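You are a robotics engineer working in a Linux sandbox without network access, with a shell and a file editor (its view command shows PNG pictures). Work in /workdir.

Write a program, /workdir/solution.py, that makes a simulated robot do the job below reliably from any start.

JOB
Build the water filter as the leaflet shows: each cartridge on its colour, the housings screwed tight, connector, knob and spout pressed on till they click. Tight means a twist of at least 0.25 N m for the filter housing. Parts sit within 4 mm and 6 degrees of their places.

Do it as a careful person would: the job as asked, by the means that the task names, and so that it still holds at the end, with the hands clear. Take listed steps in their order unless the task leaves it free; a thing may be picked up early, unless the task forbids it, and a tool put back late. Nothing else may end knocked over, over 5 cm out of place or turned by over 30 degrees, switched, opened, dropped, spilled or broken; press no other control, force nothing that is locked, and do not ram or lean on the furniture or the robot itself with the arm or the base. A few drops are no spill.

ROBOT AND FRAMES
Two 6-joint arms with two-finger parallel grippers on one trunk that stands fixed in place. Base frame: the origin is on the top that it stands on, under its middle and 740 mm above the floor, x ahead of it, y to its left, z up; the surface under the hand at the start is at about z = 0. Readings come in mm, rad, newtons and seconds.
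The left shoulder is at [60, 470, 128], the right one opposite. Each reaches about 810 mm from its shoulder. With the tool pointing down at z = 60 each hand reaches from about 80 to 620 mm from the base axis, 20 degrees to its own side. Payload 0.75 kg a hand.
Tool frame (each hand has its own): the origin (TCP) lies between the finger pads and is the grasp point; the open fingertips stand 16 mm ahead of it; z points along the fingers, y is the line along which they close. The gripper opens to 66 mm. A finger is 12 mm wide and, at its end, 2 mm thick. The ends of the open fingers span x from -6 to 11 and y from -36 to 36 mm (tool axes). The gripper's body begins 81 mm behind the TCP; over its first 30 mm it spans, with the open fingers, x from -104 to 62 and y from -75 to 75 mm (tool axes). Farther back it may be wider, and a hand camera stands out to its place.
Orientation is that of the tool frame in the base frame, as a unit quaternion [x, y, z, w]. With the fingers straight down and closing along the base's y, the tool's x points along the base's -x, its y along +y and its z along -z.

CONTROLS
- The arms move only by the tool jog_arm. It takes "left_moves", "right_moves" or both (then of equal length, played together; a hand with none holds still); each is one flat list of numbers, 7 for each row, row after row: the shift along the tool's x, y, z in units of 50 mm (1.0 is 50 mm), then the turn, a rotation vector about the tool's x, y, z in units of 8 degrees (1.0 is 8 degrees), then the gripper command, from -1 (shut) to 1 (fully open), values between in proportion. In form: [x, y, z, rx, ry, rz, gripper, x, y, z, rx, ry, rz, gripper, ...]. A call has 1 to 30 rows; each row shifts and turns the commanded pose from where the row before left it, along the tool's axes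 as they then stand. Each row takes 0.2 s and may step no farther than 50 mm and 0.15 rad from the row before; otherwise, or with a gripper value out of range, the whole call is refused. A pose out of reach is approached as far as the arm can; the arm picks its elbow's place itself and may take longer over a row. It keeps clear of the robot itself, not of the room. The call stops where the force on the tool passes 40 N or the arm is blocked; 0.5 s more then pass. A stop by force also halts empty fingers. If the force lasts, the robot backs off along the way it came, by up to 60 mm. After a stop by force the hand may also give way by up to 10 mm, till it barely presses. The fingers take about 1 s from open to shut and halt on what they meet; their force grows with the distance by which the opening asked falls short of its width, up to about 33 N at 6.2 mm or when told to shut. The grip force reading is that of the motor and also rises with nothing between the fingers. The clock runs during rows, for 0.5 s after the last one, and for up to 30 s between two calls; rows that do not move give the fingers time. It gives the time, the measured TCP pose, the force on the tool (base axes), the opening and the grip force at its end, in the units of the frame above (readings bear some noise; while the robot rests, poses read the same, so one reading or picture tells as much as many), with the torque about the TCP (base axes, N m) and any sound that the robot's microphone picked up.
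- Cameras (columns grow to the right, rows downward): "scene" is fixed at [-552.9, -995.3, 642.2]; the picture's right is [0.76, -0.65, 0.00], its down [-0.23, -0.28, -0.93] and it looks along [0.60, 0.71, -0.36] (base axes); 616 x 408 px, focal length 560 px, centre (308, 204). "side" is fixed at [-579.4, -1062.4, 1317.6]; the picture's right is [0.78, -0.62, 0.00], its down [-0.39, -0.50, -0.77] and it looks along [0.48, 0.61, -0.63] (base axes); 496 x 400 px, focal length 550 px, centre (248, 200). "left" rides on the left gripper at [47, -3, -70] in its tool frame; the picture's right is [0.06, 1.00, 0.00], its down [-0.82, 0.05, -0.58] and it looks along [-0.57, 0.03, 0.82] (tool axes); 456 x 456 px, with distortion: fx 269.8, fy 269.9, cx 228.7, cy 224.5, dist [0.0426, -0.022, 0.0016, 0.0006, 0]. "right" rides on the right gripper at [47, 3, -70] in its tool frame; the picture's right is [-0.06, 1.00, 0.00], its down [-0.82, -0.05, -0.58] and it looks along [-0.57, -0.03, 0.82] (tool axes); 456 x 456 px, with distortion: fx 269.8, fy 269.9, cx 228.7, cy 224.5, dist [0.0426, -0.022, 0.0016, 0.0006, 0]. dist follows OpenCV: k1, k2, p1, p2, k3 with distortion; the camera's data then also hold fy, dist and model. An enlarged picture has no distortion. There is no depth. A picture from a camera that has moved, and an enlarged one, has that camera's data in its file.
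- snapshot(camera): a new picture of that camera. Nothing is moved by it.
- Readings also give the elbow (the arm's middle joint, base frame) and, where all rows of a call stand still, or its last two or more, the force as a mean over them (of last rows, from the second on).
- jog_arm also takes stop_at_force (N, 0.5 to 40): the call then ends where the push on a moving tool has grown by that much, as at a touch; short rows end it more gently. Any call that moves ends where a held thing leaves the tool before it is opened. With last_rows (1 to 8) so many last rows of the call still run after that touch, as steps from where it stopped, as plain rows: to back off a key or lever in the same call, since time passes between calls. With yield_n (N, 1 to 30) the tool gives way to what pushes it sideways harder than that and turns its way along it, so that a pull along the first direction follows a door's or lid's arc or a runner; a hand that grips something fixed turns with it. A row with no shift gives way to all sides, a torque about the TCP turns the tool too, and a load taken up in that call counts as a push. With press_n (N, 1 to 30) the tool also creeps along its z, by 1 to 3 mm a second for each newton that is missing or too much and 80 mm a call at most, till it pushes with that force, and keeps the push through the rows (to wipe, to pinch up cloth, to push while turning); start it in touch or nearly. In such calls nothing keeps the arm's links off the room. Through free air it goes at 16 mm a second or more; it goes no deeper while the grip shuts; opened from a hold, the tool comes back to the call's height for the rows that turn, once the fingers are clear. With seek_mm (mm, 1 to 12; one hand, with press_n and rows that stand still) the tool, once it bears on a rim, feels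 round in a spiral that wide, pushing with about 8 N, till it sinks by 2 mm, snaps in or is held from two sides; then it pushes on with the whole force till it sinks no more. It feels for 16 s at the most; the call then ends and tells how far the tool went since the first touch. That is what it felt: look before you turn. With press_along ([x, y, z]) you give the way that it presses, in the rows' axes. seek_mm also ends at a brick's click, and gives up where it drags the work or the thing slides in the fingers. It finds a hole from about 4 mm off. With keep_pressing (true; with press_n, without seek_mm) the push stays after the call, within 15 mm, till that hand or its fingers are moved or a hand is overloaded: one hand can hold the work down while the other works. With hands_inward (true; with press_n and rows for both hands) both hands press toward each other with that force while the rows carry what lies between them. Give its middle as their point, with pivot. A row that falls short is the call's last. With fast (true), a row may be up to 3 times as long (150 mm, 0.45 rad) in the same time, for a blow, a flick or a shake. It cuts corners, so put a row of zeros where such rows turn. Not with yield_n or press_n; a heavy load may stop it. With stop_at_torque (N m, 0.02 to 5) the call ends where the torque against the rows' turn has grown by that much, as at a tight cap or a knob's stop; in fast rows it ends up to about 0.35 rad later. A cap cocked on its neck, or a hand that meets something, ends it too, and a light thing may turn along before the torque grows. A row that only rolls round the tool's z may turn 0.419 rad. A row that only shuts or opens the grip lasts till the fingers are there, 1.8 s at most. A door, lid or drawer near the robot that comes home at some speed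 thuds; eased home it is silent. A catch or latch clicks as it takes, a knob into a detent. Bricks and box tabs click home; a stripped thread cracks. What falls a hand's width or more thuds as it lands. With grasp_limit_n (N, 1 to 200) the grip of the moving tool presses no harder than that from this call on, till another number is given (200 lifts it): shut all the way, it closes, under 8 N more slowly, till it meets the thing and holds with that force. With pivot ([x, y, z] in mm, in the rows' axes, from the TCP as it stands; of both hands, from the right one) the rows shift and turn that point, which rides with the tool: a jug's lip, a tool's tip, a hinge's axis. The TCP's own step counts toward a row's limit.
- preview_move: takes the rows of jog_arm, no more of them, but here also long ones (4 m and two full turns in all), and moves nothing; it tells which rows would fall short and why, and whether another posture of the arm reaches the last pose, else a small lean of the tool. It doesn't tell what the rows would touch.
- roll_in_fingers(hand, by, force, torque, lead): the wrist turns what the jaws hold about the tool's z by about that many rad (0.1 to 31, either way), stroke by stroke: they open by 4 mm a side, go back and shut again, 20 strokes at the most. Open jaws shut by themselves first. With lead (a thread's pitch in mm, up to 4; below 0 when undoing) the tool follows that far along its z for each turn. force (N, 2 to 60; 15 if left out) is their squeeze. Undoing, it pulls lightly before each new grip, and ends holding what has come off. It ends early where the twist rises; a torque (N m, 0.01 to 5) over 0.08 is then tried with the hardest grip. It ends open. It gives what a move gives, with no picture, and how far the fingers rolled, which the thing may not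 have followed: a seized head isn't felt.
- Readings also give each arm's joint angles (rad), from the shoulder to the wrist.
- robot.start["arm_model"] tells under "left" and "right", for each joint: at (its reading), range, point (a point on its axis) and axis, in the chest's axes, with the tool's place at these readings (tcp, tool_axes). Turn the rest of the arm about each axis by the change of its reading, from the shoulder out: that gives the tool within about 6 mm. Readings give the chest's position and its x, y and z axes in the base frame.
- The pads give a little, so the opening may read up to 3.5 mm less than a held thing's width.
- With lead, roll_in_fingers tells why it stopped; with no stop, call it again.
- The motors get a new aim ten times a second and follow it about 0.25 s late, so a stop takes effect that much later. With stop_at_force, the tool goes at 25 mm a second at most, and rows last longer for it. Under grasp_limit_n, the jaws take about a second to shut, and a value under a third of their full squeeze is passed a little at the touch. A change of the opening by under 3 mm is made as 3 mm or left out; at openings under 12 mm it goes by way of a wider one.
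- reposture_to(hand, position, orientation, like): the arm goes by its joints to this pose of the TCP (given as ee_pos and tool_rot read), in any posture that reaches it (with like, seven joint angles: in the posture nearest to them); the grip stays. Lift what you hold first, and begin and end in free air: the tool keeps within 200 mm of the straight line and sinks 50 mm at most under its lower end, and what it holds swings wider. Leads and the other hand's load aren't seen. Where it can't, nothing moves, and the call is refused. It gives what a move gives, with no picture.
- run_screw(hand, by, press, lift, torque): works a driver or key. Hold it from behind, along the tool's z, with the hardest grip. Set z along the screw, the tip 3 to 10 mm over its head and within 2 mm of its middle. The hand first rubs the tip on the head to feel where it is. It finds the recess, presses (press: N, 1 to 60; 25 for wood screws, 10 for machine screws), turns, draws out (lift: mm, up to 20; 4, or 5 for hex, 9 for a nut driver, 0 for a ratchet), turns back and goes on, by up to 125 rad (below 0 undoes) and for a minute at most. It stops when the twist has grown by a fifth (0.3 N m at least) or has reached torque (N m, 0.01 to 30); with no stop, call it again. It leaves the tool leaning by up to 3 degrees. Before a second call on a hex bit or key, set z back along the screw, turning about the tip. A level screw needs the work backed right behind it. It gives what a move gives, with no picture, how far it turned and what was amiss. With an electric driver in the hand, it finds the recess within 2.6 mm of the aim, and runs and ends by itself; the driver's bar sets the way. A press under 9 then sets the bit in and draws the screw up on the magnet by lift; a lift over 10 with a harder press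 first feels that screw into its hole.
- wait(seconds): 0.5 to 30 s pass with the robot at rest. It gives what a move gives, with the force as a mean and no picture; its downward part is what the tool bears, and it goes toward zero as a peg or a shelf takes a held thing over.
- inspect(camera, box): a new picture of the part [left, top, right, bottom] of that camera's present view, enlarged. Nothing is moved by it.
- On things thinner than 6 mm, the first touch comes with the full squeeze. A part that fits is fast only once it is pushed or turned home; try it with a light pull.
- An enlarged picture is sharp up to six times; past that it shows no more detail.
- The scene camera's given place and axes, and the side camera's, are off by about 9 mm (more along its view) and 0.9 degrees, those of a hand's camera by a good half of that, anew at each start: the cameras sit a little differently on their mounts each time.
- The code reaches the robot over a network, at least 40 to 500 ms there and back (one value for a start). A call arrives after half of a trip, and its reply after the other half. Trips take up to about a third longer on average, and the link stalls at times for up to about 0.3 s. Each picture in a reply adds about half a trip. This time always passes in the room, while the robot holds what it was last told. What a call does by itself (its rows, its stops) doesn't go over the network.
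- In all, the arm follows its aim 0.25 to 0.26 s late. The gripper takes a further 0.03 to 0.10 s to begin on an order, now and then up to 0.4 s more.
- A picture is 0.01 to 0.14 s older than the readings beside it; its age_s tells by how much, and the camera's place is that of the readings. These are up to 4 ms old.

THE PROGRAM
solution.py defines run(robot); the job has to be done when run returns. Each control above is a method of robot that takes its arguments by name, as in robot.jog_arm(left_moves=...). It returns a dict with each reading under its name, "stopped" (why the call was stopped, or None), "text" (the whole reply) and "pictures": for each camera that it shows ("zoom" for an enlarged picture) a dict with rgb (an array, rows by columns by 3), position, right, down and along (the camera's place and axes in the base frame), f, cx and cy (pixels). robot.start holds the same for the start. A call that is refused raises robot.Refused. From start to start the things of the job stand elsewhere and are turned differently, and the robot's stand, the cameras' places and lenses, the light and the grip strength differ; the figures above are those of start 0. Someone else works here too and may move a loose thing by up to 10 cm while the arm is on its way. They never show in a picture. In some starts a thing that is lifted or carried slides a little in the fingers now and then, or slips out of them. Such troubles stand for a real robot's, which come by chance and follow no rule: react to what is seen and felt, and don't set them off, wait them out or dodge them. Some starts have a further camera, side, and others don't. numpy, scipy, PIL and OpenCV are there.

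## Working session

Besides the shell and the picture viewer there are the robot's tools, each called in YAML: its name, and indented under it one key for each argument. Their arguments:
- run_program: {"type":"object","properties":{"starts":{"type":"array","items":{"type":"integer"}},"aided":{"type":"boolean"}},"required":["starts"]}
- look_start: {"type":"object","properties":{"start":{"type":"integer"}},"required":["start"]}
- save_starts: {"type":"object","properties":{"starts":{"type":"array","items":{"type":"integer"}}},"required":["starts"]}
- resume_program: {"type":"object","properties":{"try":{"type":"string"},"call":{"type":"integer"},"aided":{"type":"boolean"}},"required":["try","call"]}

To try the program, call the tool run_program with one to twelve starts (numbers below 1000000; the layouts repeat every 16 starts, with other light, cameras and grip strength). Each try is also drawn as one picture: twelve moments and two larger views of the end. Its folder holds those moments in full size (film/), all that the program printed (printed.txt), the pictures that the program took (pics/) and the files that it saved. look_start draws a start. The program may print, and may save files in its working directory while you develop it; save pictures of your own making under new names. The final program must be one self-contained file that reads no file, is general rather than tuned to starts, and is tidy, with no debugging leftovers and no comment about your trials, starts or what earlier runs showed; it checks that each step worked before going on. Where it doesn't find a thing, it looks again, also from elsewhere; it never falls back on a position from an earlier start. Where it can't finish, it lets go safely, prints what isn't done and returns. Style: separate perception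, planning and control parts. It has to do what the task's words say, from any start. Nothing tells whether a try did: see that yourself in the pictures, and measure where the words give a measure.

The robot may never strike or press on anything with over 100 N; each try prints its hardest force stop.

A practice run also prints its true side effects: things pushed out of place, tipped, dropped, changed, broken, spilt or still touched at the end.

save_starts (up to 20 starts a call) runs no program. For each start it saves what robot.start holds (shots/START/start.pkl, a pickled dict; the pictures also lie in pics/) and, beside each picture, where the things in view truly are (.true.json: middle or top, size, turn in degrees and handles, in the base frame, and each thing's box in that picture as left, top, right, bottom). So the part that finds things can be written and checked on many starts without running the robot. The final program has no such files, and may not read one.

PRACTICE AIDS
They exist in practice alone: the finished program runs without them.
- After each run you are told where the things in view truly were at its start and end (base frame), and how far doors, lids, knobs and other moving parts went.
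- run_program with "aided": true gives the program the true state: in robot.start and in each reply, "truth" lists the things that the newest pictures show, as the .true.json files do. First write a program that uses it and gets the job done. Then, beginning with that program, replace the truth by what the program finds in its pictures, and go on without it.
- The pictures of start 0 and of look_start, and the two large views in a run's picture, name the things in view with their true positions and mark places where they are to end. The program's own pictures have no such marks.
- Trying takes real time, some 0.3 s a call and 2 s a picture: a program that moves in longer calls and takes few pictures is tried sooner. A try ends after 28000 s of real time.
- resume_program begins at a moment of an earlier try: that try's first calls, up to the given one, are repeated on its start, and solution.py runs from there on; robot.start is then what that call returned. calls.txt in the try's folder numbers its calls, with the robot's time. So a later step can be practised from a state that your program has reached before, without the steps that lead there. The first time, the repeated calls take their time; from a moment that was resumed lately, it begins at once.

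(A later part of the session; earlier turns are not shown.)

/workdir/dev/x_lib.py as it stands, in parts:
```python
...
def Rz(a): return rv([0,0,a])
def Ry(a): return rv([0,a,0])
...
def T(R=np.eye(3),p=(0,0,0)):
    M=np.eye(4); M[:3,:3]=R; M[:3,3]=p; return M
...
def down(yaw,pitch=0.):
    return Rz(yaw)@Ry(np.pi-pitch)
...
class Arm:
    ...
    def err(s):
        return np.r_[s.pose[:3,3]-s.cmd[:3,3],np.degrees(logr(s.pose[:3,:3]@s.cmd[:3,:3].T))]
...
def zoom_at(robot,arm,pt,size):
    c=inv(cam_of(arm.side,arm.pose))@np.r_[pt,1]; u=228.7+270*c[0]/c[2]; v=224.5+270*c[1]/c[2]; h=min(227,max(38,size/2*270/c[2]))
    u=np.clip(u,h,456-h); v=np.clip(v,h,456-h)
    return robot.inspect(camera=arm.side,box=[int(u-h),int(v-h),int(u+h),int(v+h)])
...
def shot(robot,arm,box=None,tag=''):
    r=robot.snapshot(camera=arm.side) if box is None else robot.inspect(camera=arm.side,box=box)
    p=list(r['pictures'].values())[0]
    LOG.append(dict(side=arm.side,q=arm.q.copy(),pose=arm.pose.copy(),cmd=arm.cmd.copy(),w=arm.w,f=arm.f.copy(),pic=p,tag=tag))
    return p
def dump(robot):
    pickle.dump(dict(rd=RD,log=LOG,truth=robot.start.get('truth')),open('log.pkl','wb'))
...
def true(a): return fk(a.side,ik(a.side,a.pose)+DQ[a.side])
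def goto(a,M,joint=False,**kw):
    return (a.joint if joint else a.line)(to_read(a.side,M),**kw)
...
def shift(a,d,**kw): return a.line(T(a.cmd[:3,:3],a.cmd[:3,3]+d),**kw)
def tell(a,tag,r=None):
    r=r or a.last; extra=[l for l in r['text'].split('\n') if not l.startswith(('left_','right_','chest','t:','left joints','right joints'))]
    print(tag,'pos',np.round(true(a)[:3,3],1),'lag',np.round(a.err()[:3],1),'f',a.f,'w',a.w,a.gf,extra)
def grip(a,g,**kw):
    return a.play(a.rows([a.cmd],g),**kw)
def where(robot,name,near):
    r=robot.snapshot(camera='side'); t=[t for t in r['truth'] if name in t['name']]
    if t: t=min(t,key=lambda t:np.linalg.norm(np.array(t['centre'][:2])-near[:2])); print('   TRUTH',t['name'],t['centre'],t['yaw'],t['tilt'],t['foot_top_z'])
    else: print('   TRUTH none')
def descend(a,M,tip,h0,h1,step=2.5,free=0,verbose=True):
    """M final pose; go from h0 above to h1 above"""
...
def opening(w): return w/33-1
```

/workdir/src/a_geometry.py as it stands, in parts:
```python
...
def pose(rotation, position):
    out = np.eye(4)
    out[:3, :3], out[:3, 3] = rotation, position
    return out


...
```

View /tmp/m1.png

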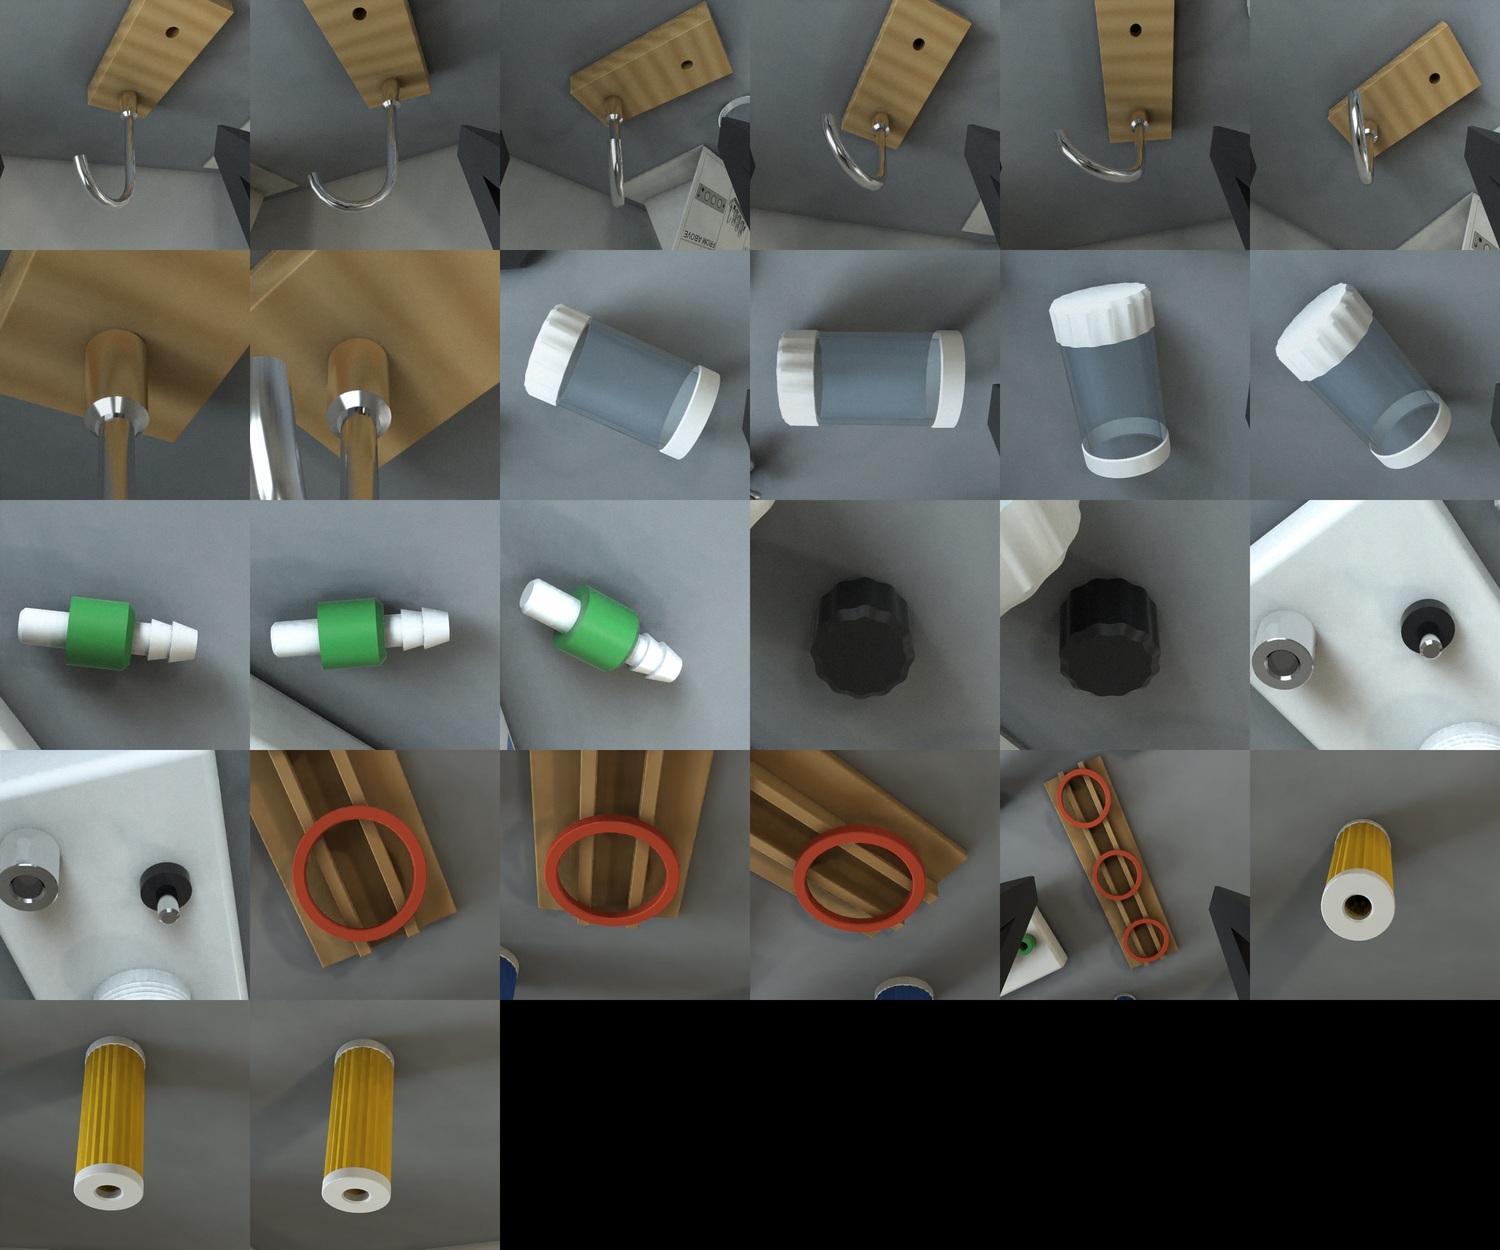

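View /tmp/m2.png

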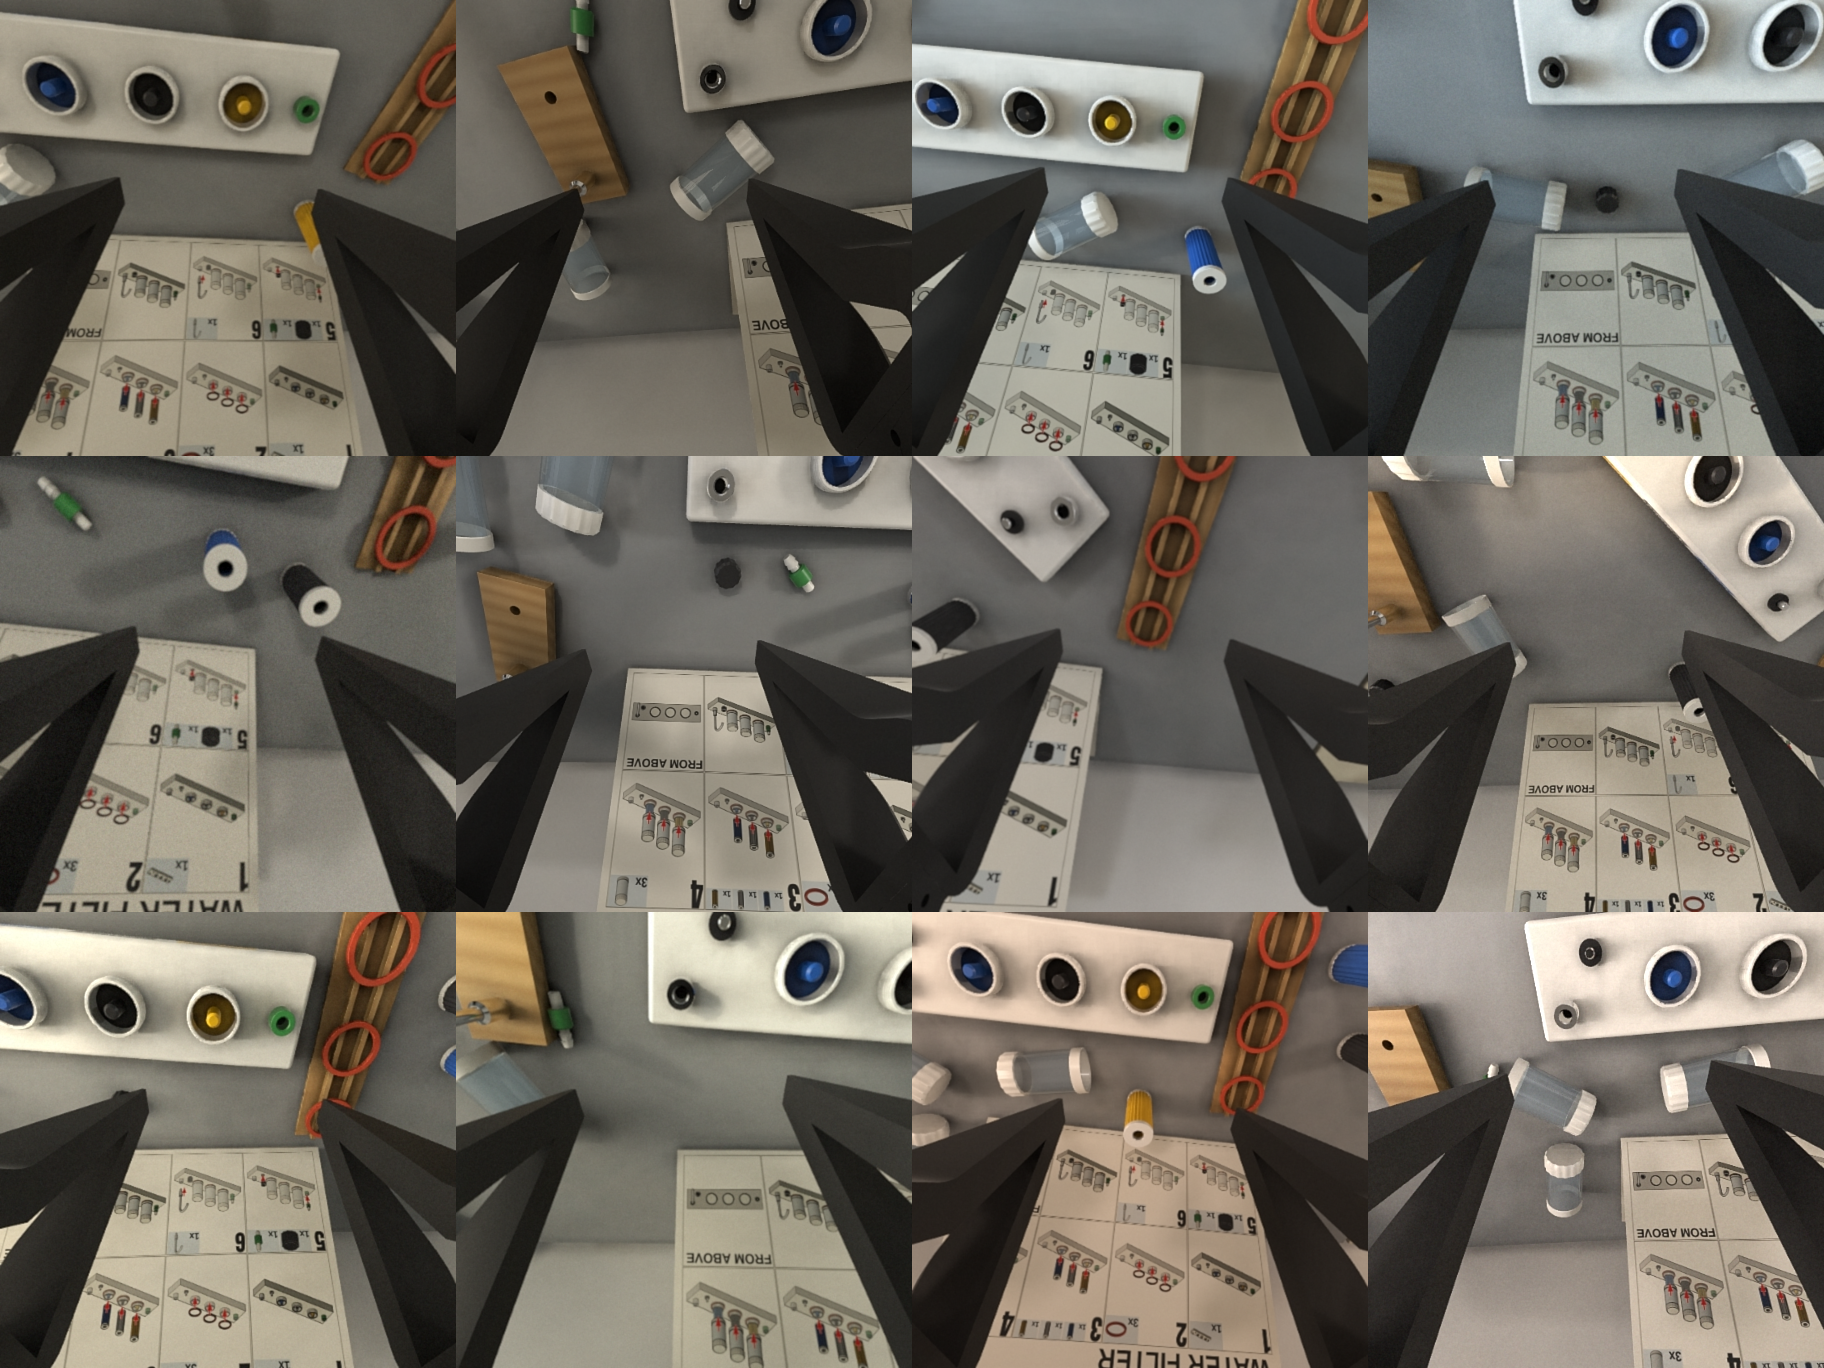

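```bash
cd /workdir && ls runs/022_start3/pics; /tmp/show 4 8 runs/022_start3; cat dev/e13b.py; cat runs/022_start3/printed.txt | head -20
```

```text
000_left.json
000_left.png
000_right.json
000_right.png
000_scene.json
000_scene.png
000_side.json
000_side.png
005_zoom.json
005_zoom.png
007_zoom.json
007_zoom.png
012_zoom.json
012_zoom.png
015_zoom.json
015_zoom.png
019_zoom.json
019_zoom.png
022_zoom.json
022_zoom.png
026_zoom.json
026_zoom.png
def rep(a,M,like=None):
    M=to_read(a.side,M); q=ik(a.side,M) if like is None else like
    t0=a.last['t']
    try:
        r=a.r.reposture_to(hand=a.side,position=[float(x) for x in M[:3,3]],orientation=[float(x) for x in Rot.from_matrix(M[:3,:3]).as_quat()],like=[float(x) for x in np.insert(q*SG[a.side],2,0)])
    except a.r.Refused as e:
        print('refused',e); return False
    a.take(r); a.cmd=M; 0 and print('rep %.1fs'%(r['t']-t0),np.round(a.err(),1),np.round(a.q-q,2),r['stopped']); return True
def run(robot):
    L=Arm(robot,'left'); R=Arm(robot,'right')
    goto(L,T(down(0),[300,420,300]),True)
    def look(A,tgt,dist,el,az,sz,tag):
        M=lookat(A.side,tgt,dist,el,az)
        if ik(A.side,M) is None: print('no',tag,az); return
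        if rep(A,M):
            r=zoom_at(robot,A,apply(A.pose@inv(true(A)),tgt),sz); LOG.append(dict(side=A.side,q=A.q.copy(),pose=A.pose.copy(),w=A.w,pic=list(r['pictures'].values())[0],tag=tag))
    rep(R,T(down(0),[330,-300,300]))
    look(L,(0,0,150),450,20,-1.9,900,'pole'); look(L,(0,0,150),450,30,-2.4,900,'pole')
    tgt=(330,-100,330)
    M=lookat('left',tgt,400,0,-1.2); q=ik('left',to_read('left',M)); print(q); rep(L,M,q+[0,0,0,-np.pi*np.sign(q[3]),-2*q[4],-np.pi*np.sign(q[5])] if abs(q[3])>1.57 else q)
    for yaw,w in((-1.2+np.pi,66),(-1.2+np.pi/2,66),(-1.2,66),(-1.2,0),(-1.2+np.pi/2,0)):
        rep(R,T(down(yaw),[330,-100,240])); grip(R,opening(w))
        r=zoom_at(robot,L,apply(L.pose@inv(true(L)),tgt),300); LOG.append(dict(side='left',q=L.q.copy(),pose=L.pose.copy(),other=R.q.copy(),opose=R.pose.copy(),w=R.w,pic=list(r['pictures'].values())[0],tag='hand'))
    dump(robot)
def apply(M,X): return np.asarray(X,float)@M[:3,:3].T+M[:3,3]
[-0.899 -0.757  2.21  -0.463  0.595  0.627]
```

View /tmp/m.png

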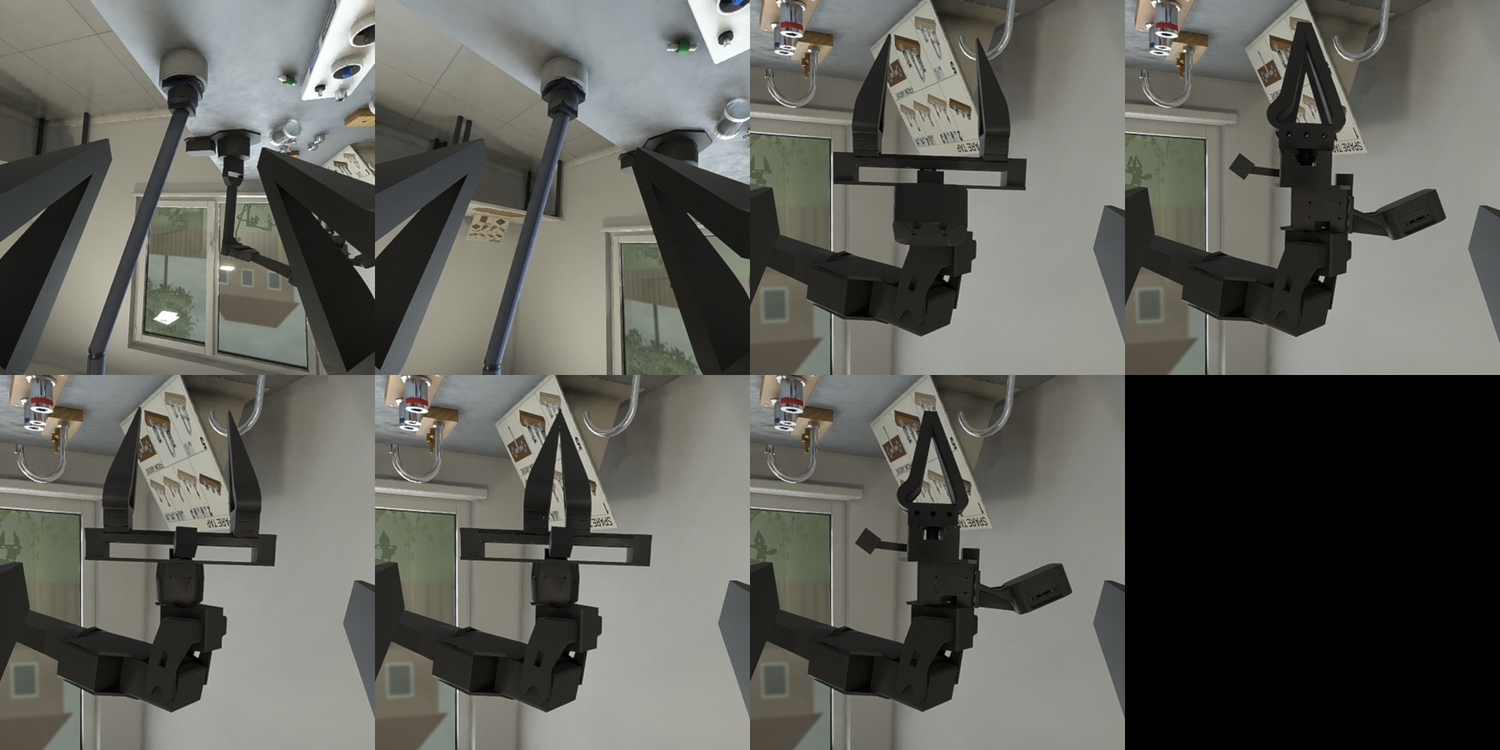

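```bash
cd /workdir && python3 - <<'E'
import cv2,glob,numpy as np
fs=sorted(glob.glob('runs/003_start7/pics/00*_zoom.png'))
ims=[cv2.imread(f)[::-1,::-1] for f in fs]
print([i.shape for i in ims])
h=max(i.shape[0] for i in ims);w=max(i.shape[1] for i in ims)
ims=[cv2.copyMakeBorder(i,0,h-i.shape[0],0,w-i.shape[1],0) for i in ims]
cv2.imwrite('/tmp/m.png',np.vstack([np.hstack(ims[:4]),np.hstack(ims[4:8])]))
E
ls pics
```

```text
[(408, 616, 3), (408, 616, 3), (408, 616, 3), (408, 616, 3), (408, 616, 3), (408, 616, 3), (408, 616, 3), (408, 616, 3)]
```

View /tmp/m.png

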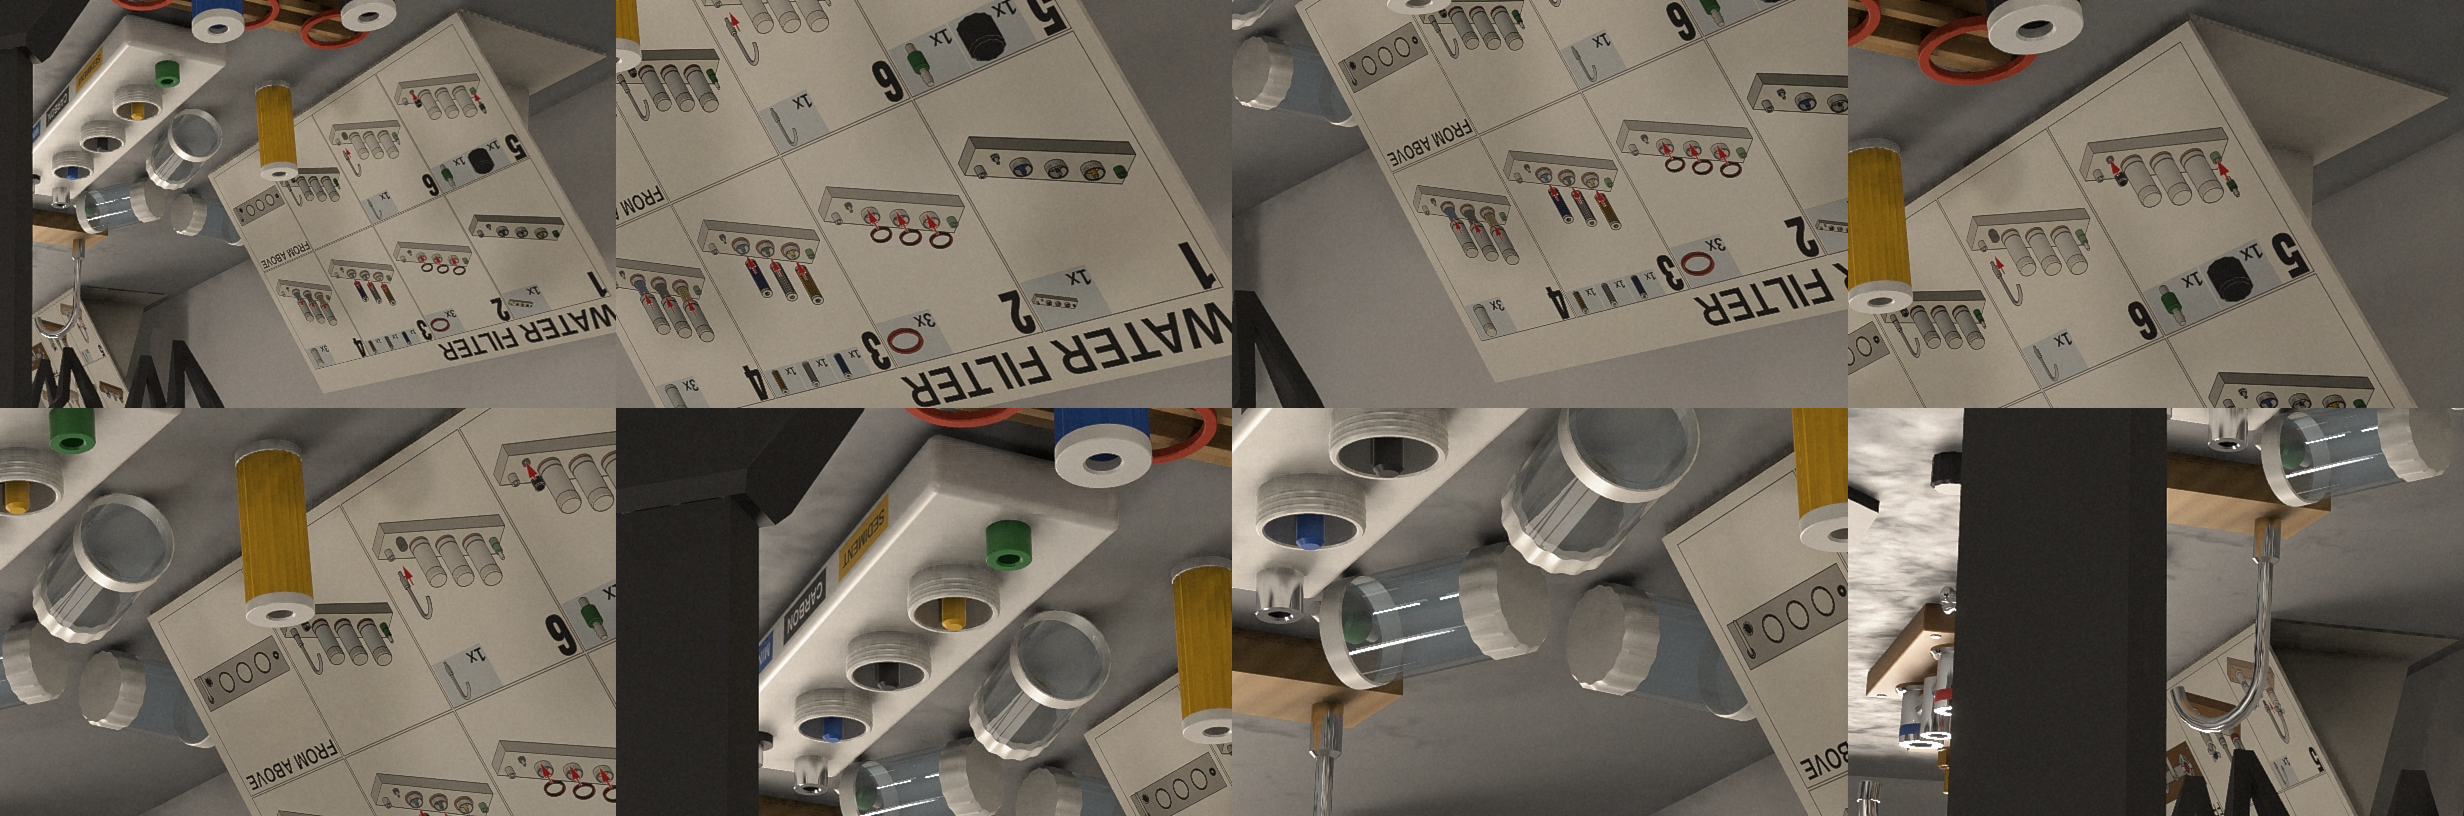

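```bash
cd /workdir/dev && cat t_stiff.py; python t_stiff.py 2>&1 | tail -40; cat e10.py e11.py e12.py; for r in 016 017 018 019 020; do echo == $r; cut -c1-420 ../runs/${r}_start3/printed.txt | tail -14; done
```

```text
exec(open('x_lib.py').read())
def jacobian(side,q):
    M=fk(side,q); J=[]
    for i in range(6):
        d=np.zeros(6); d[i]=1e-5; N=fk(side,q+d); J.append(np.r_[(N[:3,3]-M[:3,3])/1e3,logr(N[:3,:3]@M[:3,:3].T)]/1e-5)
    return np.array(J).T
RD=sum([pickle.load(open(f'../runs/{r}/log.pkl','rb'))['rd'] for r in('018_start3','019_start3')],[])
for side in('left','right'):
    D=[d for d in RD if d['side']==side]
    dq=np.array([ik(side,d['cmd'])-ik(side,d['pose']) for d in D]); tau=np.array([-jacobian(side,d['q']).T@np.r_[d['f'],d['tq']] for d in D])
    for j in range(6):
        A=np.c_[dq[:,j],np.ones(len(dq))]; x=np.linalg.lstsq(A,tau[:,j],rcond=None)[0]
        print(side,j,'K,b',x,'res',np.std(tau[:,j]-A@x).round(3),'tau sd',tau[:,j].std().round(3),'dq sd deg',np.degrees(dq[:,j].std()).round(2), 'pct',np.degrees(np.percentile(dq[:,j],[10,50,90])))
for d in pickle.load(open('../runs/020_start3/log.pkl','rb'))['rd']:
    side='left'; print(np.degrees(ik(side,d['cmd'])-ik(side,d['pose'])),-jacobian(side,d['q']).T@np.r_[d['f'],d['tq']],d['f'],d['tq'],np.degrees(logr(d['pose'][:3,:3]@d['cmd'][:3,:3].T)))
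print()
for d in [d for d in RD if d['side']=='left'][-14:]:
    side='left'; print(np.degrees(ik(side,d['cmd'])-ik(side,d['pose'])),-jacobian(side,d['q']).T@np.r_[d['f'],d['tq']],d['f'],d['tq'])
left 0 K,b [53.51   0.049] res 0.427 tau sd 0.533 dq sd deg 0.34 pct [-0.277 -0.06   0.361]
left 1 K,b [146.891   0.302] res 0.761 tau sd 1.378 dq sd deg 0.45 pct [-0.047  0.329  0.769]
left 2 K,b [64.362  0.397] res 0.825 tau sd 0.893 dq sd deg 0.3 pct [0.201 0.504 0.728]
left 3 K,b [-1.778  0.04 ] res 0.244 tau sd 0.245 dq sd deg 0.63 pct [-1.417 -0.264  0.115]
left 4 K,b [15.303 -0.062] res 0.386 tau sd 0.396 dq sd deg 0.34 pct [-0.702 -0.256  0.191]
left 5 K,b [-0.46  -0.029] res 0.07 tau sd 0.071 dq sd deg 0.61 pct [-0.515  0.04   0.676]
right 0 K,b [63.581 -0.109] res 0.279 tau sd 0.42 dq sd deg 0.28 pct [-0.2    0.051  0.336]
right 1 K,b [102.474   0.336] res 0.789 tau sd 1.138 dq sd deg 0.46 pct [-0.41   0.539  0.759]
right 2 K,b [71.481  0.525] res 0.683 tau sd 0.909 dq sd deg 0.48 pct [-0.25   0.266  0.595]
right 3 K,b [ 4.649 -0.043] res 0.13 tau sd 0.132 dq sd deg 0.27 pct [0.094 0.315 0.655]
right 4 K,b [6.666 0.032] res 0.509 tau sd 0.511 dq sd deg 0.35 pct [-0.394 -0.042  0.369]
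right 5 K,b [1.367 0.003] res 0.034 tau sd 0.035 dq sd deg 0.24 pct [-0.334 -0.03   0.236]
[-0.138 -0.251 -0.067 -0.016  0.044 -0.075] [-0.565  0.496  1.536  0.278  0.469 -0.063] [ 3.6 -0.8  1. ] [-0.05  0.06 -0.13] [0.162 0.198 0.096]
[-0.04   0.098  0.017 -0.114 -0.084  0.12 ] [-0.282  0.794  1.028  0.173 -0.016 -0.053] [1.5 0.4 2.7] [-0.01  0.12 -0.17] [0. 0. 0.]
[ 0.005  0.165  0.128 -0.294 -0.198  0.238] [-0.472  1.544  1.307  0.252 -0.16  -0.02 ] [0.9 1.7 5.4] [ 0.02  0.11 -0.12] [-0.    -0.056 -0.152]
[ 0.055  0.479 -0.012 -0.063 -0.106  0.381] [-0.697  2.289  1.361  0.209 -0.444 -0.041] [0.  4.  8.3] [-0.01  0.15 -0.18] [-0.189 -0.114  0.127]
[-0.052  0.63   0.077 -0.101 -0.385  0.39 ] [-0.599  3.345  1.182  0.266 -1.096  0.042] [-2.6  6.3 12.8] [ 0.01  0.24 -0.15] [-0.369 -0.132  0.047]
[-0.158 -0.155 -0.48   1.415  0.057 -1.5  ] [-0.481  4.796  0.631  0.145 -2.018  0.057] [-6.6 10.3 19.1] [ 0.04  0.27 -0.16] [-0.62  -0.014  0.091]
[-0.241 -1.084 -1.033  3.575  0.449 -4.23 ] [-0.363  6.454  0.294  0.112 -3.024  0.071] [-10.3  14.2  26.2] [-0.01  0.36 -0.22] [-1.212 -0.111 -0.042]

[ 0.398  1.073  0.962 -0.762 -0.001 -1.778] [ 0.562  4.606  3.448  0.    -0.589 -0.327] [-0.2 -1.8 10.2] [ 0.47 -0.24 -0.24]
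[-0.035 -1.113 -0.192  0.074  0.025 -0.298] [ 0.359 -1.843 -1.402 -0.104 -0.182  0.027] [-0.9 -0.7 -4.4] [-0.14 -0.1   0.13]
[ 0.065 -0.607  0.413  0.07  -0.076 -0.493] [-0.443 -0.059  1.846  0.413  1.183 -0.023] [ 5.  -3.9 -0.8] [ 0.03 -0.17  0.11]
[-0.001  0.669  0.262 -0.38  -0.206  0.273] [-0.008  0.83   0.975  0.252 -0.121 -0.029] [ 0.7 -0.1  3. ] [ 0.02  0.12 -0.14]
[-0.081  0.446  0.2    0.251  0.011 -0.479] [-0.212  0.541  0.817  0.163 -0.017 -0.01 ] [1.3 0.2 2.1] [ 0.01  0.16 -0.15]
[-0.148  0.431  0.531 -0.219 -0.387  0.247] [-0.01   0.962  1.112  0.326 -0.144 -0.031] [ 0.8 -0.2  3.3] [-0.04  0.12 -0.14]
[ 0.024  0.445  0.597 -0.41  -0.426  0.435] [-0.394  0.738  1.013  0.167  0.083 -0.035] [1.6 0.6 2.5] [-0.01  0.1  -0.13]
[ 0.133  0.493  0.469 -0.326 -0.312  0.415] [-0.247  0.715  1.4    0.333  0.146 -0.034] [ 2.4 -0.8  2.3] [-0.03  0.14 -0.16]
[ 0.237  0.506  0.44  -0.157 -0.186  0.34 ] [-0.306  0.63   1.109  0.195  0.104 -0.031] [ 2.  -0.1  2.2] [ 0.03  0.14 -0.16]
[ 0.244  0.35   0.627 -0.275 -0.396  0.351] [-0.255  0.643  1.023  0.196  0.044 -0.039] [1.7 0.  2.2] [-0.01  0.13 -0.16]
[ 0.325  0.463  0.525 -0.267 -0.351  0.415] [ 0.077  1.126  1.485  0.416 -0.121 -0.03 ] [ 1.3 -1.1  3.8] [ 0.03  0.13 -0.15]
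[ 0.209  0.445  0.527 -0.322 -0.462  0.204] [-0.324  0.914  1.297  0.248  0.064 -0.052] [1.9 0.1 3. ] [ 0.    0.11 -0.16]
[ 0.106  0.226  0.578 -0.19  -0.381  0.085] [-0.059  0.744  1.139  0.279 -0.033 -0.031] [ 1.5 -0.7  2.5] [ 0.01  0.13 -0.15]
[ 0.067  0.318  0.469 -0.058 -0.148  0.2  ] [-0.174  1.059  1.631  0.402  0.045 -0.046] [ 2.2 -0.9  3.3] [-0.02  0.12 -0.16]
def run(robot):
    L=Arm(robot,'left'); R=Arm(robot,'right')
    goto(L,T(down(0),[300,450,250]),True)
    M=T(down(.8),[457,-64,20]); goto(R,T(p=[0,0,100])@M,True,grip=opening(50)); descend(R,M,(0,0,0),25,1,4,15,False); shot(robot,R)
    grip(R,-1); tell(R,'shut'); shift(R,[0,0,110]); shot(robot,R); where(robot,'knob',[457,-64])
    P=T(down(1.),[271,-85,20+39]); goto(R,T(p=[0,0,60])@P,True); shot(robot,R)
    descend(R,P,(0,0,20),24,4,2,free=16); shot(robot,R); where(robot,'knob',[271,-85])
    r=R.play(R.rows([R.cmd]*8),press_n=12); tell(R,'press12'); where(robot,'knob',[271,-85])
    r=R.play(R.rows([R.cmd]*8),press_n=20); tell(R,'press20'); where(robot,'knob',[271,-85])
    r=R.play(R.rows([R.cmd]*8),press_n=28); tell(R,'press28'); where(robot,'knob',[271,-85]); shot(robot,R)
    r=R.play(R.rows([R.cmd]*2)); tell(R,'rest')
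    grip(R,opening(50)); tell(R,'open'); shift(R,[0,0,60]); tell(R,'up'); shot(robot,R); where(robot,'knob',[271,-85])
    dump(robot)
def run(robot):
    L=Arm(robot,'left'); R=Arm(robot,'right')
    goto(L,T(down(0),[300,450,250]),True)
    a=np.radians(137); c=np.array([209,-84,0])-2*Rz(a)[:,0]
    M=T(down(a),c+[0,0,20]); goto(R,T(p=[0,0,100])@M,True,grip=opening(36)); descend(R,M,(0,0,0),25,1,4,15,False); shot(robot,R)
    grip(R,-1); tell(R,'shut'); shift(R,[0,0,110]); shot(robot,R); where(robot,'connector',[209,-84])
    P=T(down(np.pi/2),[195,20,20]); goto(R,T(p=[0,0,100])@P,True); descend(R,P,(0,0,0),15,1,4,15,False)
    grip(R,opening(36)); shift(R,[0,0,110]); shot(robot,R); where(robot,'connector',[195,20])
    goto(R,T(down(0),[300,-400,250]),True)
    r=robot.snapshot(camera='side'); t=[t for t in r['truth'] if 'connector' in t['name']][0]; print(t)
    a=np.radians(90); H=T(Rz(a)@Ry(np.pi/2),[*t['centre'][:2],9.5])@T(p=[0,0,-25]); G=T(down(0,np.pi/4),[0,0,23])@T(Rz(np.pi))@T(p=[0,0,-10]); M=H@G
    goto(L,T(p=[0,0,100])@M,True,grip=opening(36)); descend(L,M,(0,0,0),25,1,4,15,False); shot(robot,L)
    grip(L,-1); tell(L,'shut'); shift(L,[0,0,130]); shot(robot,L); where(robot,'connector',[195,20])
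    P=T(Rz(-np.pi/2),[295,217,33])@G; tip=inv(G)[:3,3]
    print(ik('left',P))
    goto(L,T(p=[0,0,70])@P,True); shot(robot,L); descend(L,P,tip,30,18,2,free=10); shot(robot,L); where(robot,'connector',[295,217])
    dump(robot)
def run(robot):
    robot.start=robot.wait(seconds=.5); L=Arm(robot,'left'); L.grip=-1
    G=T(down(0,np.pi/4),[0,0,23])@T(Rz(np.pi))@T(p=[0,0,-10]); tip=np.r_[inv(G)[:3,3],1]
    shift(L,[-2.5,0,0]); where(robot,'connector',[295,217])
    for k in range(14):
        shift(L,[0,0,-2.5]); print(k,np.round(true(L)@tip,1)[:3],L.f, L.last['stopped'],L.last.get('heard'))
        if L.f[2]>10: break
    where(robot,'connector',[295,217]); robot.inspect(camera='scene',box=[240,200,340,275])
    for n in(15,22,30):
        r=L.play(L.rows([L.cmd]*8),press_n=n,press_along=list(true(L)[:3,:3].T@[0,0,-1.])); tell(L,'press'); where(robot,'connector',[295,217]); robot.inspect(camera='scene',box=[240,200,340,275])
        if 'heard' in r['text']: break
    print(list(r)); print(robot.preview_move(left_moves=[0,0,0,0,0,0,-1]))
    dump(robot)
== 016
roll pos [294.9 153.1 137.7] lag [0.7 0.9 0.6] f [ 0.6 -0.7  1.9] w 65.4 0.0 ['fingers rolled: 0.052', 'strokes: 2', 'stopped: the twist at the wrist rose to the torque asked for']
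the twist at the wrist rose to the torque asked for 232.8 [0.11 0.07 0.02]
   TRUTH filter housing [294.0, 156.0, 90.0] 112.0 0 [39.0, 141.0]
   TRUTH filter base [295.0, 51.0, 29.0] -90.0 0 [0.0, 58.0]
roll pos [296.2 153.4 137.8] lag [2.  1.1 0.8] f [-1.8  2.2 -0.4] w 66.0 0.0 ['fingers rolled: 0.157', 'strokes: 2', 'stopped: the twist at the wrist rose to the torque asked for']
the twist at the wrist rose to the torque asked for 247.1 [-0.12 -0.12 -0.05]
   TRUTH filter housing [294.0, 156.0, 90.0] 110.0 0 [39.0, 141.0]
   TRUTH filter base [294.0, 51.0, 29.0] -90.0 0 [0.0, 58.0]
roll pos [296.8 153.2 137.8] lag [2.6 0.7 1.1] f [ 0.3 -2.5  1.2] w 66.0 0.0 ['fingers rolled: 0.14', 'strokes: 2', 'stopped: the twist at the wrist rose to the torque asked for']
the twist at the wrist rose to the torque asked for 261.1 [0.13 0.07 0.03]
   TRUTH filter housing [293.0, 157.0, 90.0] 110.0 0 [39.0, 141.0]
   TRUTH filter base [294.0, 52.0, 29.0] -90.0 0 [0.0, 58.0]
{'stopped': 'the twist at the wrist rose to the torque asked for', 'text': 't: 261.1\nleft_ee_pos: [303.6, 153.3, 138.9]\nleft_tool_rot: [0.994, 0.081, 0.068, -0.021]\nleft_wrist_force: [0.3, -2.5, 1.2]\nleft_mean force: [1.22, -1.97, 1.13]\nleft_wrist_torque: [0.13, 0.07, 0.03]\nleft_gripper_width: 66.0\nleft_gripper_force: 0.0\nleft_joint angles: [0.986, 0.15, 0.0, 1.689, -0.148, 1.278, -1.951]\nleft_elbow: [116.9,
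== 017
shut pos [457.4 -64.1  17.1] lag [0.6 1.7 3.1] f [3.3 4.6 5.3] w 26.7 32.9 []
   TRUTH flow knob [458.0, -65.0, 120.0] -126.0 0 [109.0, 130.0]
descend (-0.1 -0.4 h40.8 fz3 fxy1) (-0.3 -0.6 h35.9 fz1 fxy1) (-0.1 -0.5 h32.1 fz3 fxy1) (-0.6 -0.4 h26.5 fz2 fxy1) (-0.2 -0.1 h24.6 fz3 fxy2) (0.1 0.7 h22.7 fz2 fxy1) (-0.0 -0.0 h20.5 fz2 fxy1) (-0.7 -0.7 h19.2 fz2 fxy1) (-0.6 -0.5 h18.9 fz2 fxy1) (0.2 0.6 h16.1 fz2 fxy2) (-0.1 0.5 h15.5 fz2 fxy1) (0.2 0.8 h12.4 fz3 fxy1) (-0.3 0.4 h10.5 fz4 fxy1) (-0.2 0.4 h10.4 fz9 fxy1) (-0.2 0.3 h10.4 fz14 fxy1)
   TRUTH flow knob [272.0, -85.0, 63.0] -112.0 1 [52.0, 74.0]
press12 pos [270.9 -85.4  69.2] lag [1.5 0.9 9.2] f [-1.9 -2.8 10.1] w 26.4 32.7 []
   TRUTH flow knob [272.0, -85.0, 63.0] -112.0 1 [52.0, 73.0]
press20 pos [271.4 -84.3  67.3] lag [2.  2.  7.3] f [-2.6 -4.7 20.3] w 26.4 33.3 []
   TRUTH flow knob [272.0, -83.0, 62.0] -111.0 8 [49.0, 75.0]
press28 pos [271.9 -83.4  50.7] lag [ 2.5  3.  -9.4] f [-4.1 -7.8 27.1] w 26.4 32.5 ['heard: snap']
   TRUTH flow knob [271.0, -85.0, 51.0] -108.0 0 [40.0, 61.0]
rest pos [271.9 -83.4  50.5] lag [ 2.5  3.  -9.6] f [-4.  -7.7 27.8] w 26.4 33.4 []
open pos [278.5 -87.3  49.7] lag [  9.   -1.  -10.4] f [ -1.4 -10.1  27.3] w 49.5 0.1 []
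up pos [268.3 -92.8  80.6] lag [ -1.1  -6.5 -39.3] f [ 0.   0.8 -4. ] w 50.4 0.0 []
   TRUTH flow knob [271.0, -85.0, 51.0] -108.0 0 [40.0, 61.0]
== 018
descend (7.9 -5.0 h-0.5 fz8 fxy5)
shut pos [204.8 -83.4  15.5] lag [-3.   4.   6.5] f [-1.4  0.7  9.9] w 17.7 33.4 []
   TRUTH hose connector [208.0, -94.0, 105.0] 148.0 91 [95.0, 115.0]
descend (-0.0 0.2 h-2.5 fz3 fxy0)
   TRUTH hose connector [186.0, 16.0, 9.0] 179.0 90 [-4.0, 23.0]
{'name': 'hose connector', 'centre': [186.0, 16.0, 9.0], 'size': [19.0, 19.0, 50.0], 'yaw': 179.0, 'tilt': 90, 'foot_top_z': [-4.0, 23.0]}
[-1.616  0.591  1.649  0.895  1.133 -2.096]
descend (0.6 0.5 h0.9 fz3 fxy1)
shut pos [180.6  14.6  17.6] lag [ 2.4 -2.3 10. ] f [-0.2  0.   4.4] w 48.9 32.5 []
   TRUTH hose connector [182.0, 19.0, 120.0] 178.0 88 [106.0, 135.0]
== 019
descend (-0.2 -0.8 h0.1 fz3 fxy1)
shut pos [210.5 -84.7  19.4] lag [1.2 2.7 5.4] f [1.1 1.6 4.8] w 17.4 32.8 []
   TRUTH hose connector [207.0, -89.0, 106.0] 74.0 91 [95.0, 116.0]
descend (0.6 -0.8 h-0.6 fz6 fxy2)
   TRUTH hose connector [210.0, 19.0, 10.0] -6.0 90 [-2.0, 21.0]
{'name': 'hose connector', 'centre': [210.0, 19.0, 10.0], 'size': [19.0, 19.0, 50.0], 'yaw': -6.0, 'tilt': 90, 'foot_top_z': [-2.0, 21.0]}
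descend (7.8 6.9 h4.4 fz16 fxy10)
shut pos [209.4  18.4  19.9] lag [-0.  -8.4 13.3] f [-0.2 -1.8 10.2] w 17.4 32.8 []
   TRUTH hose connector [199.0, 29.0, 117.0] -1.0 88 [104.0, 129.0]
[-0.419 -0.006  2.42  -1.194  0.768 -1.065]
descend (-0.9 0.3 h46.5 fz3 fxy1) (-1.9 0.6 h40.8 fz2 fxy1) (-1.1 0.1 h36.7 fz3 fxy1) (-0.1 0.5 h31.6 fz2 fxy2) (0.5 0.3 h29.2 fz2 fxy3) (-0.0 0.6 h27.2 fz2 fxy2) (-0.2 0.6 h25.2 fz2 fxy2) (0.4 0.2 h23.2 fz4 fxy2) (-0.2 -0.5 h21.1 fz3 fxy2) (-1.2 -0.4 h18.2 fz2 fxy2) (-1.1 -0.6 h16.0 fz3 fxy2)
   TRUTH hose connector [298.0, 217.0, 77.0] -168.0 1 [52.0, 102.0]
== 020
   TRUTH hose connector [295.0, 218.0, 75.0] -168.0 1 [49.0, 100.0]
0 [293.5 218.   46.7] [1.5 0.4 2.7] None None
1 [293.7 217.7  44.9] [0.9 1.7 5.4] None None
2 [293.7 217.5  43.6] [0.  4.  8.3] None None
3 [294.2 217.4  42.6] [-2.6  6.3 12.8] None None
   TRUTH hose connector [295.0, 217.0, 71.0] -168.0 1 [46.0, 96.0]
press pos [293.6 224.9  67.6] lag [-0.9 -0.3 -1. ] f [-6.6 10.3 19.1] w 17.4 32.7 []
   TRUTH hose connector [295.0, 217.0, 65.0] -168.0 1 [40.0, 91.0]
press pos [293.5 224.4  62.8] lag [-1.6 -1.1 -5.7] f [-10.3  14.2  26.2] w 17.4 32.7 ['heard: snap']
   TRUTH hose connector [295.0, 217.0, 61.0] -167.0 0 [36.0, 86.0]
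['stopped', 'text', 't', 'left_ee_pos', 'left_tool_rot', 'left_wrist_force', 'left_mean force', 'left_wrist_torque', 'left_gripper_width', 'left_gripper_force', 'left_joint angles', 'left_elbow', 'right_ee_pos', 'right_tool_rot', 'right_wrist_force', 'right_mean force', 'right_wrist_torque', 'right_gripper_width', 'right_gripper_force', 'right_joint angles', 'right_elbow', "left joints allow a turn about the tool's z
{'stopped': None, 'text': 'every row is in reach', 'every row is in reach': '', 'truth': [{'name': 'filter base', 'centre': [295.0, 50.0, 29.0], 'size': [380.0, 100.0, 58.0], 'yaw': -90.0, 'tilt': 0, 'foot_top_z': [0.0, 58.0]}, {'name': 'sealing ring', 'centre': [184.0, 354.0, 17.0], 'size': [59.0, 59.0, 5.0], 'yaw': -93.0, 'tilt': 0, 'foot_top_z': [14.0, 19.0]}, {'name': 'sediment cartridge', 'centre': [458.0, 473.0
```

```bash
cd /workdir && cat > dev/e14.py <<'E'
def press(a,tip,top=32,n=22,name='',at=None):
    tip=np.r_[tip,1]; f0=a.f.copy()
    for k in range(n):
        f=a.f-f0; lat=f[:2]*max(0,1-1.5/max(np.hypot(*f[:2]),1e-6))
        r=shift(a,np.r_[np.clip(lat*.35,-2,2),-2.]); print(k,np.round(true(a)@tip,1)[:3],a.f,np.round(a.err()[:3],1),r['stopped'],r.get('heard'))
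        if r.get('heard') or a.f[2]>top or r['stopped']: break
        if k%3==2: where(a.r,name,at)
    where(a.r,name,at)
def unload(a):
    for k in range(12):
        if a.f[2]<3: break
        shift(a,np.r_[np.clip(a.f[:2]*.2,-2,2),max(2,a.f[2]/4)])
    tell(a,'unloaded %d'%k)
def run(robot):
    L=Arm(robot,'left'); R=Arm(robot,'right')
    goto(L,T(down(0),[300,450,250]),True)
    a=np.radians(-131); S=T(Rz(a)@Ry(np.radians(3)),[526,-343,4]); G=T(down(0),[0,0,125])
    M=S@G; goto(R,T(down(a),[440,-380,270]),True,grip=opening(40)); goto(R,T(p=[-10,0,75])@M,True); shot(robot,R); descend(R,M,(0,0,0),40,1,4,10,False); shot(robot,R)
    grip(R,-1); tell(R,'shut'); shot(robot,R); shift(R,[0,0,60]); shot(robot,R); where(robot,'filter spout',[500,-369])
    P=T(Rz(np.pi),[314.8,-116.4,33])@G; goto(R,T(p=[0,0,70])@P,True); shot(robot,R); zoom_at(robot,R,(R.pose@[0,0,130,1])[:3],100); where(robot,'filter spout',[280,-116])
    descend(R,P,(0,0,125),34,23,2,free=10); zoom_at(robot,R,(R.pose@[0,0,120,1])[:3],100)
    press(R,(0,0,125),name='filter spout',at=[280,-116]); zoom_at(robot,R,(R.pose@[0,0,110,1])[:3],100)
    unload(R); grip(R,opening(40)); tell(R,'open'); shift(R,[0,0,90]); shot(robot,R); where(robot,'filter spout',[280,-116])
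    dump(robot)
E
cat dev/x_lib.py dev/e14.py > solution.py
```

```text
(no output)
```

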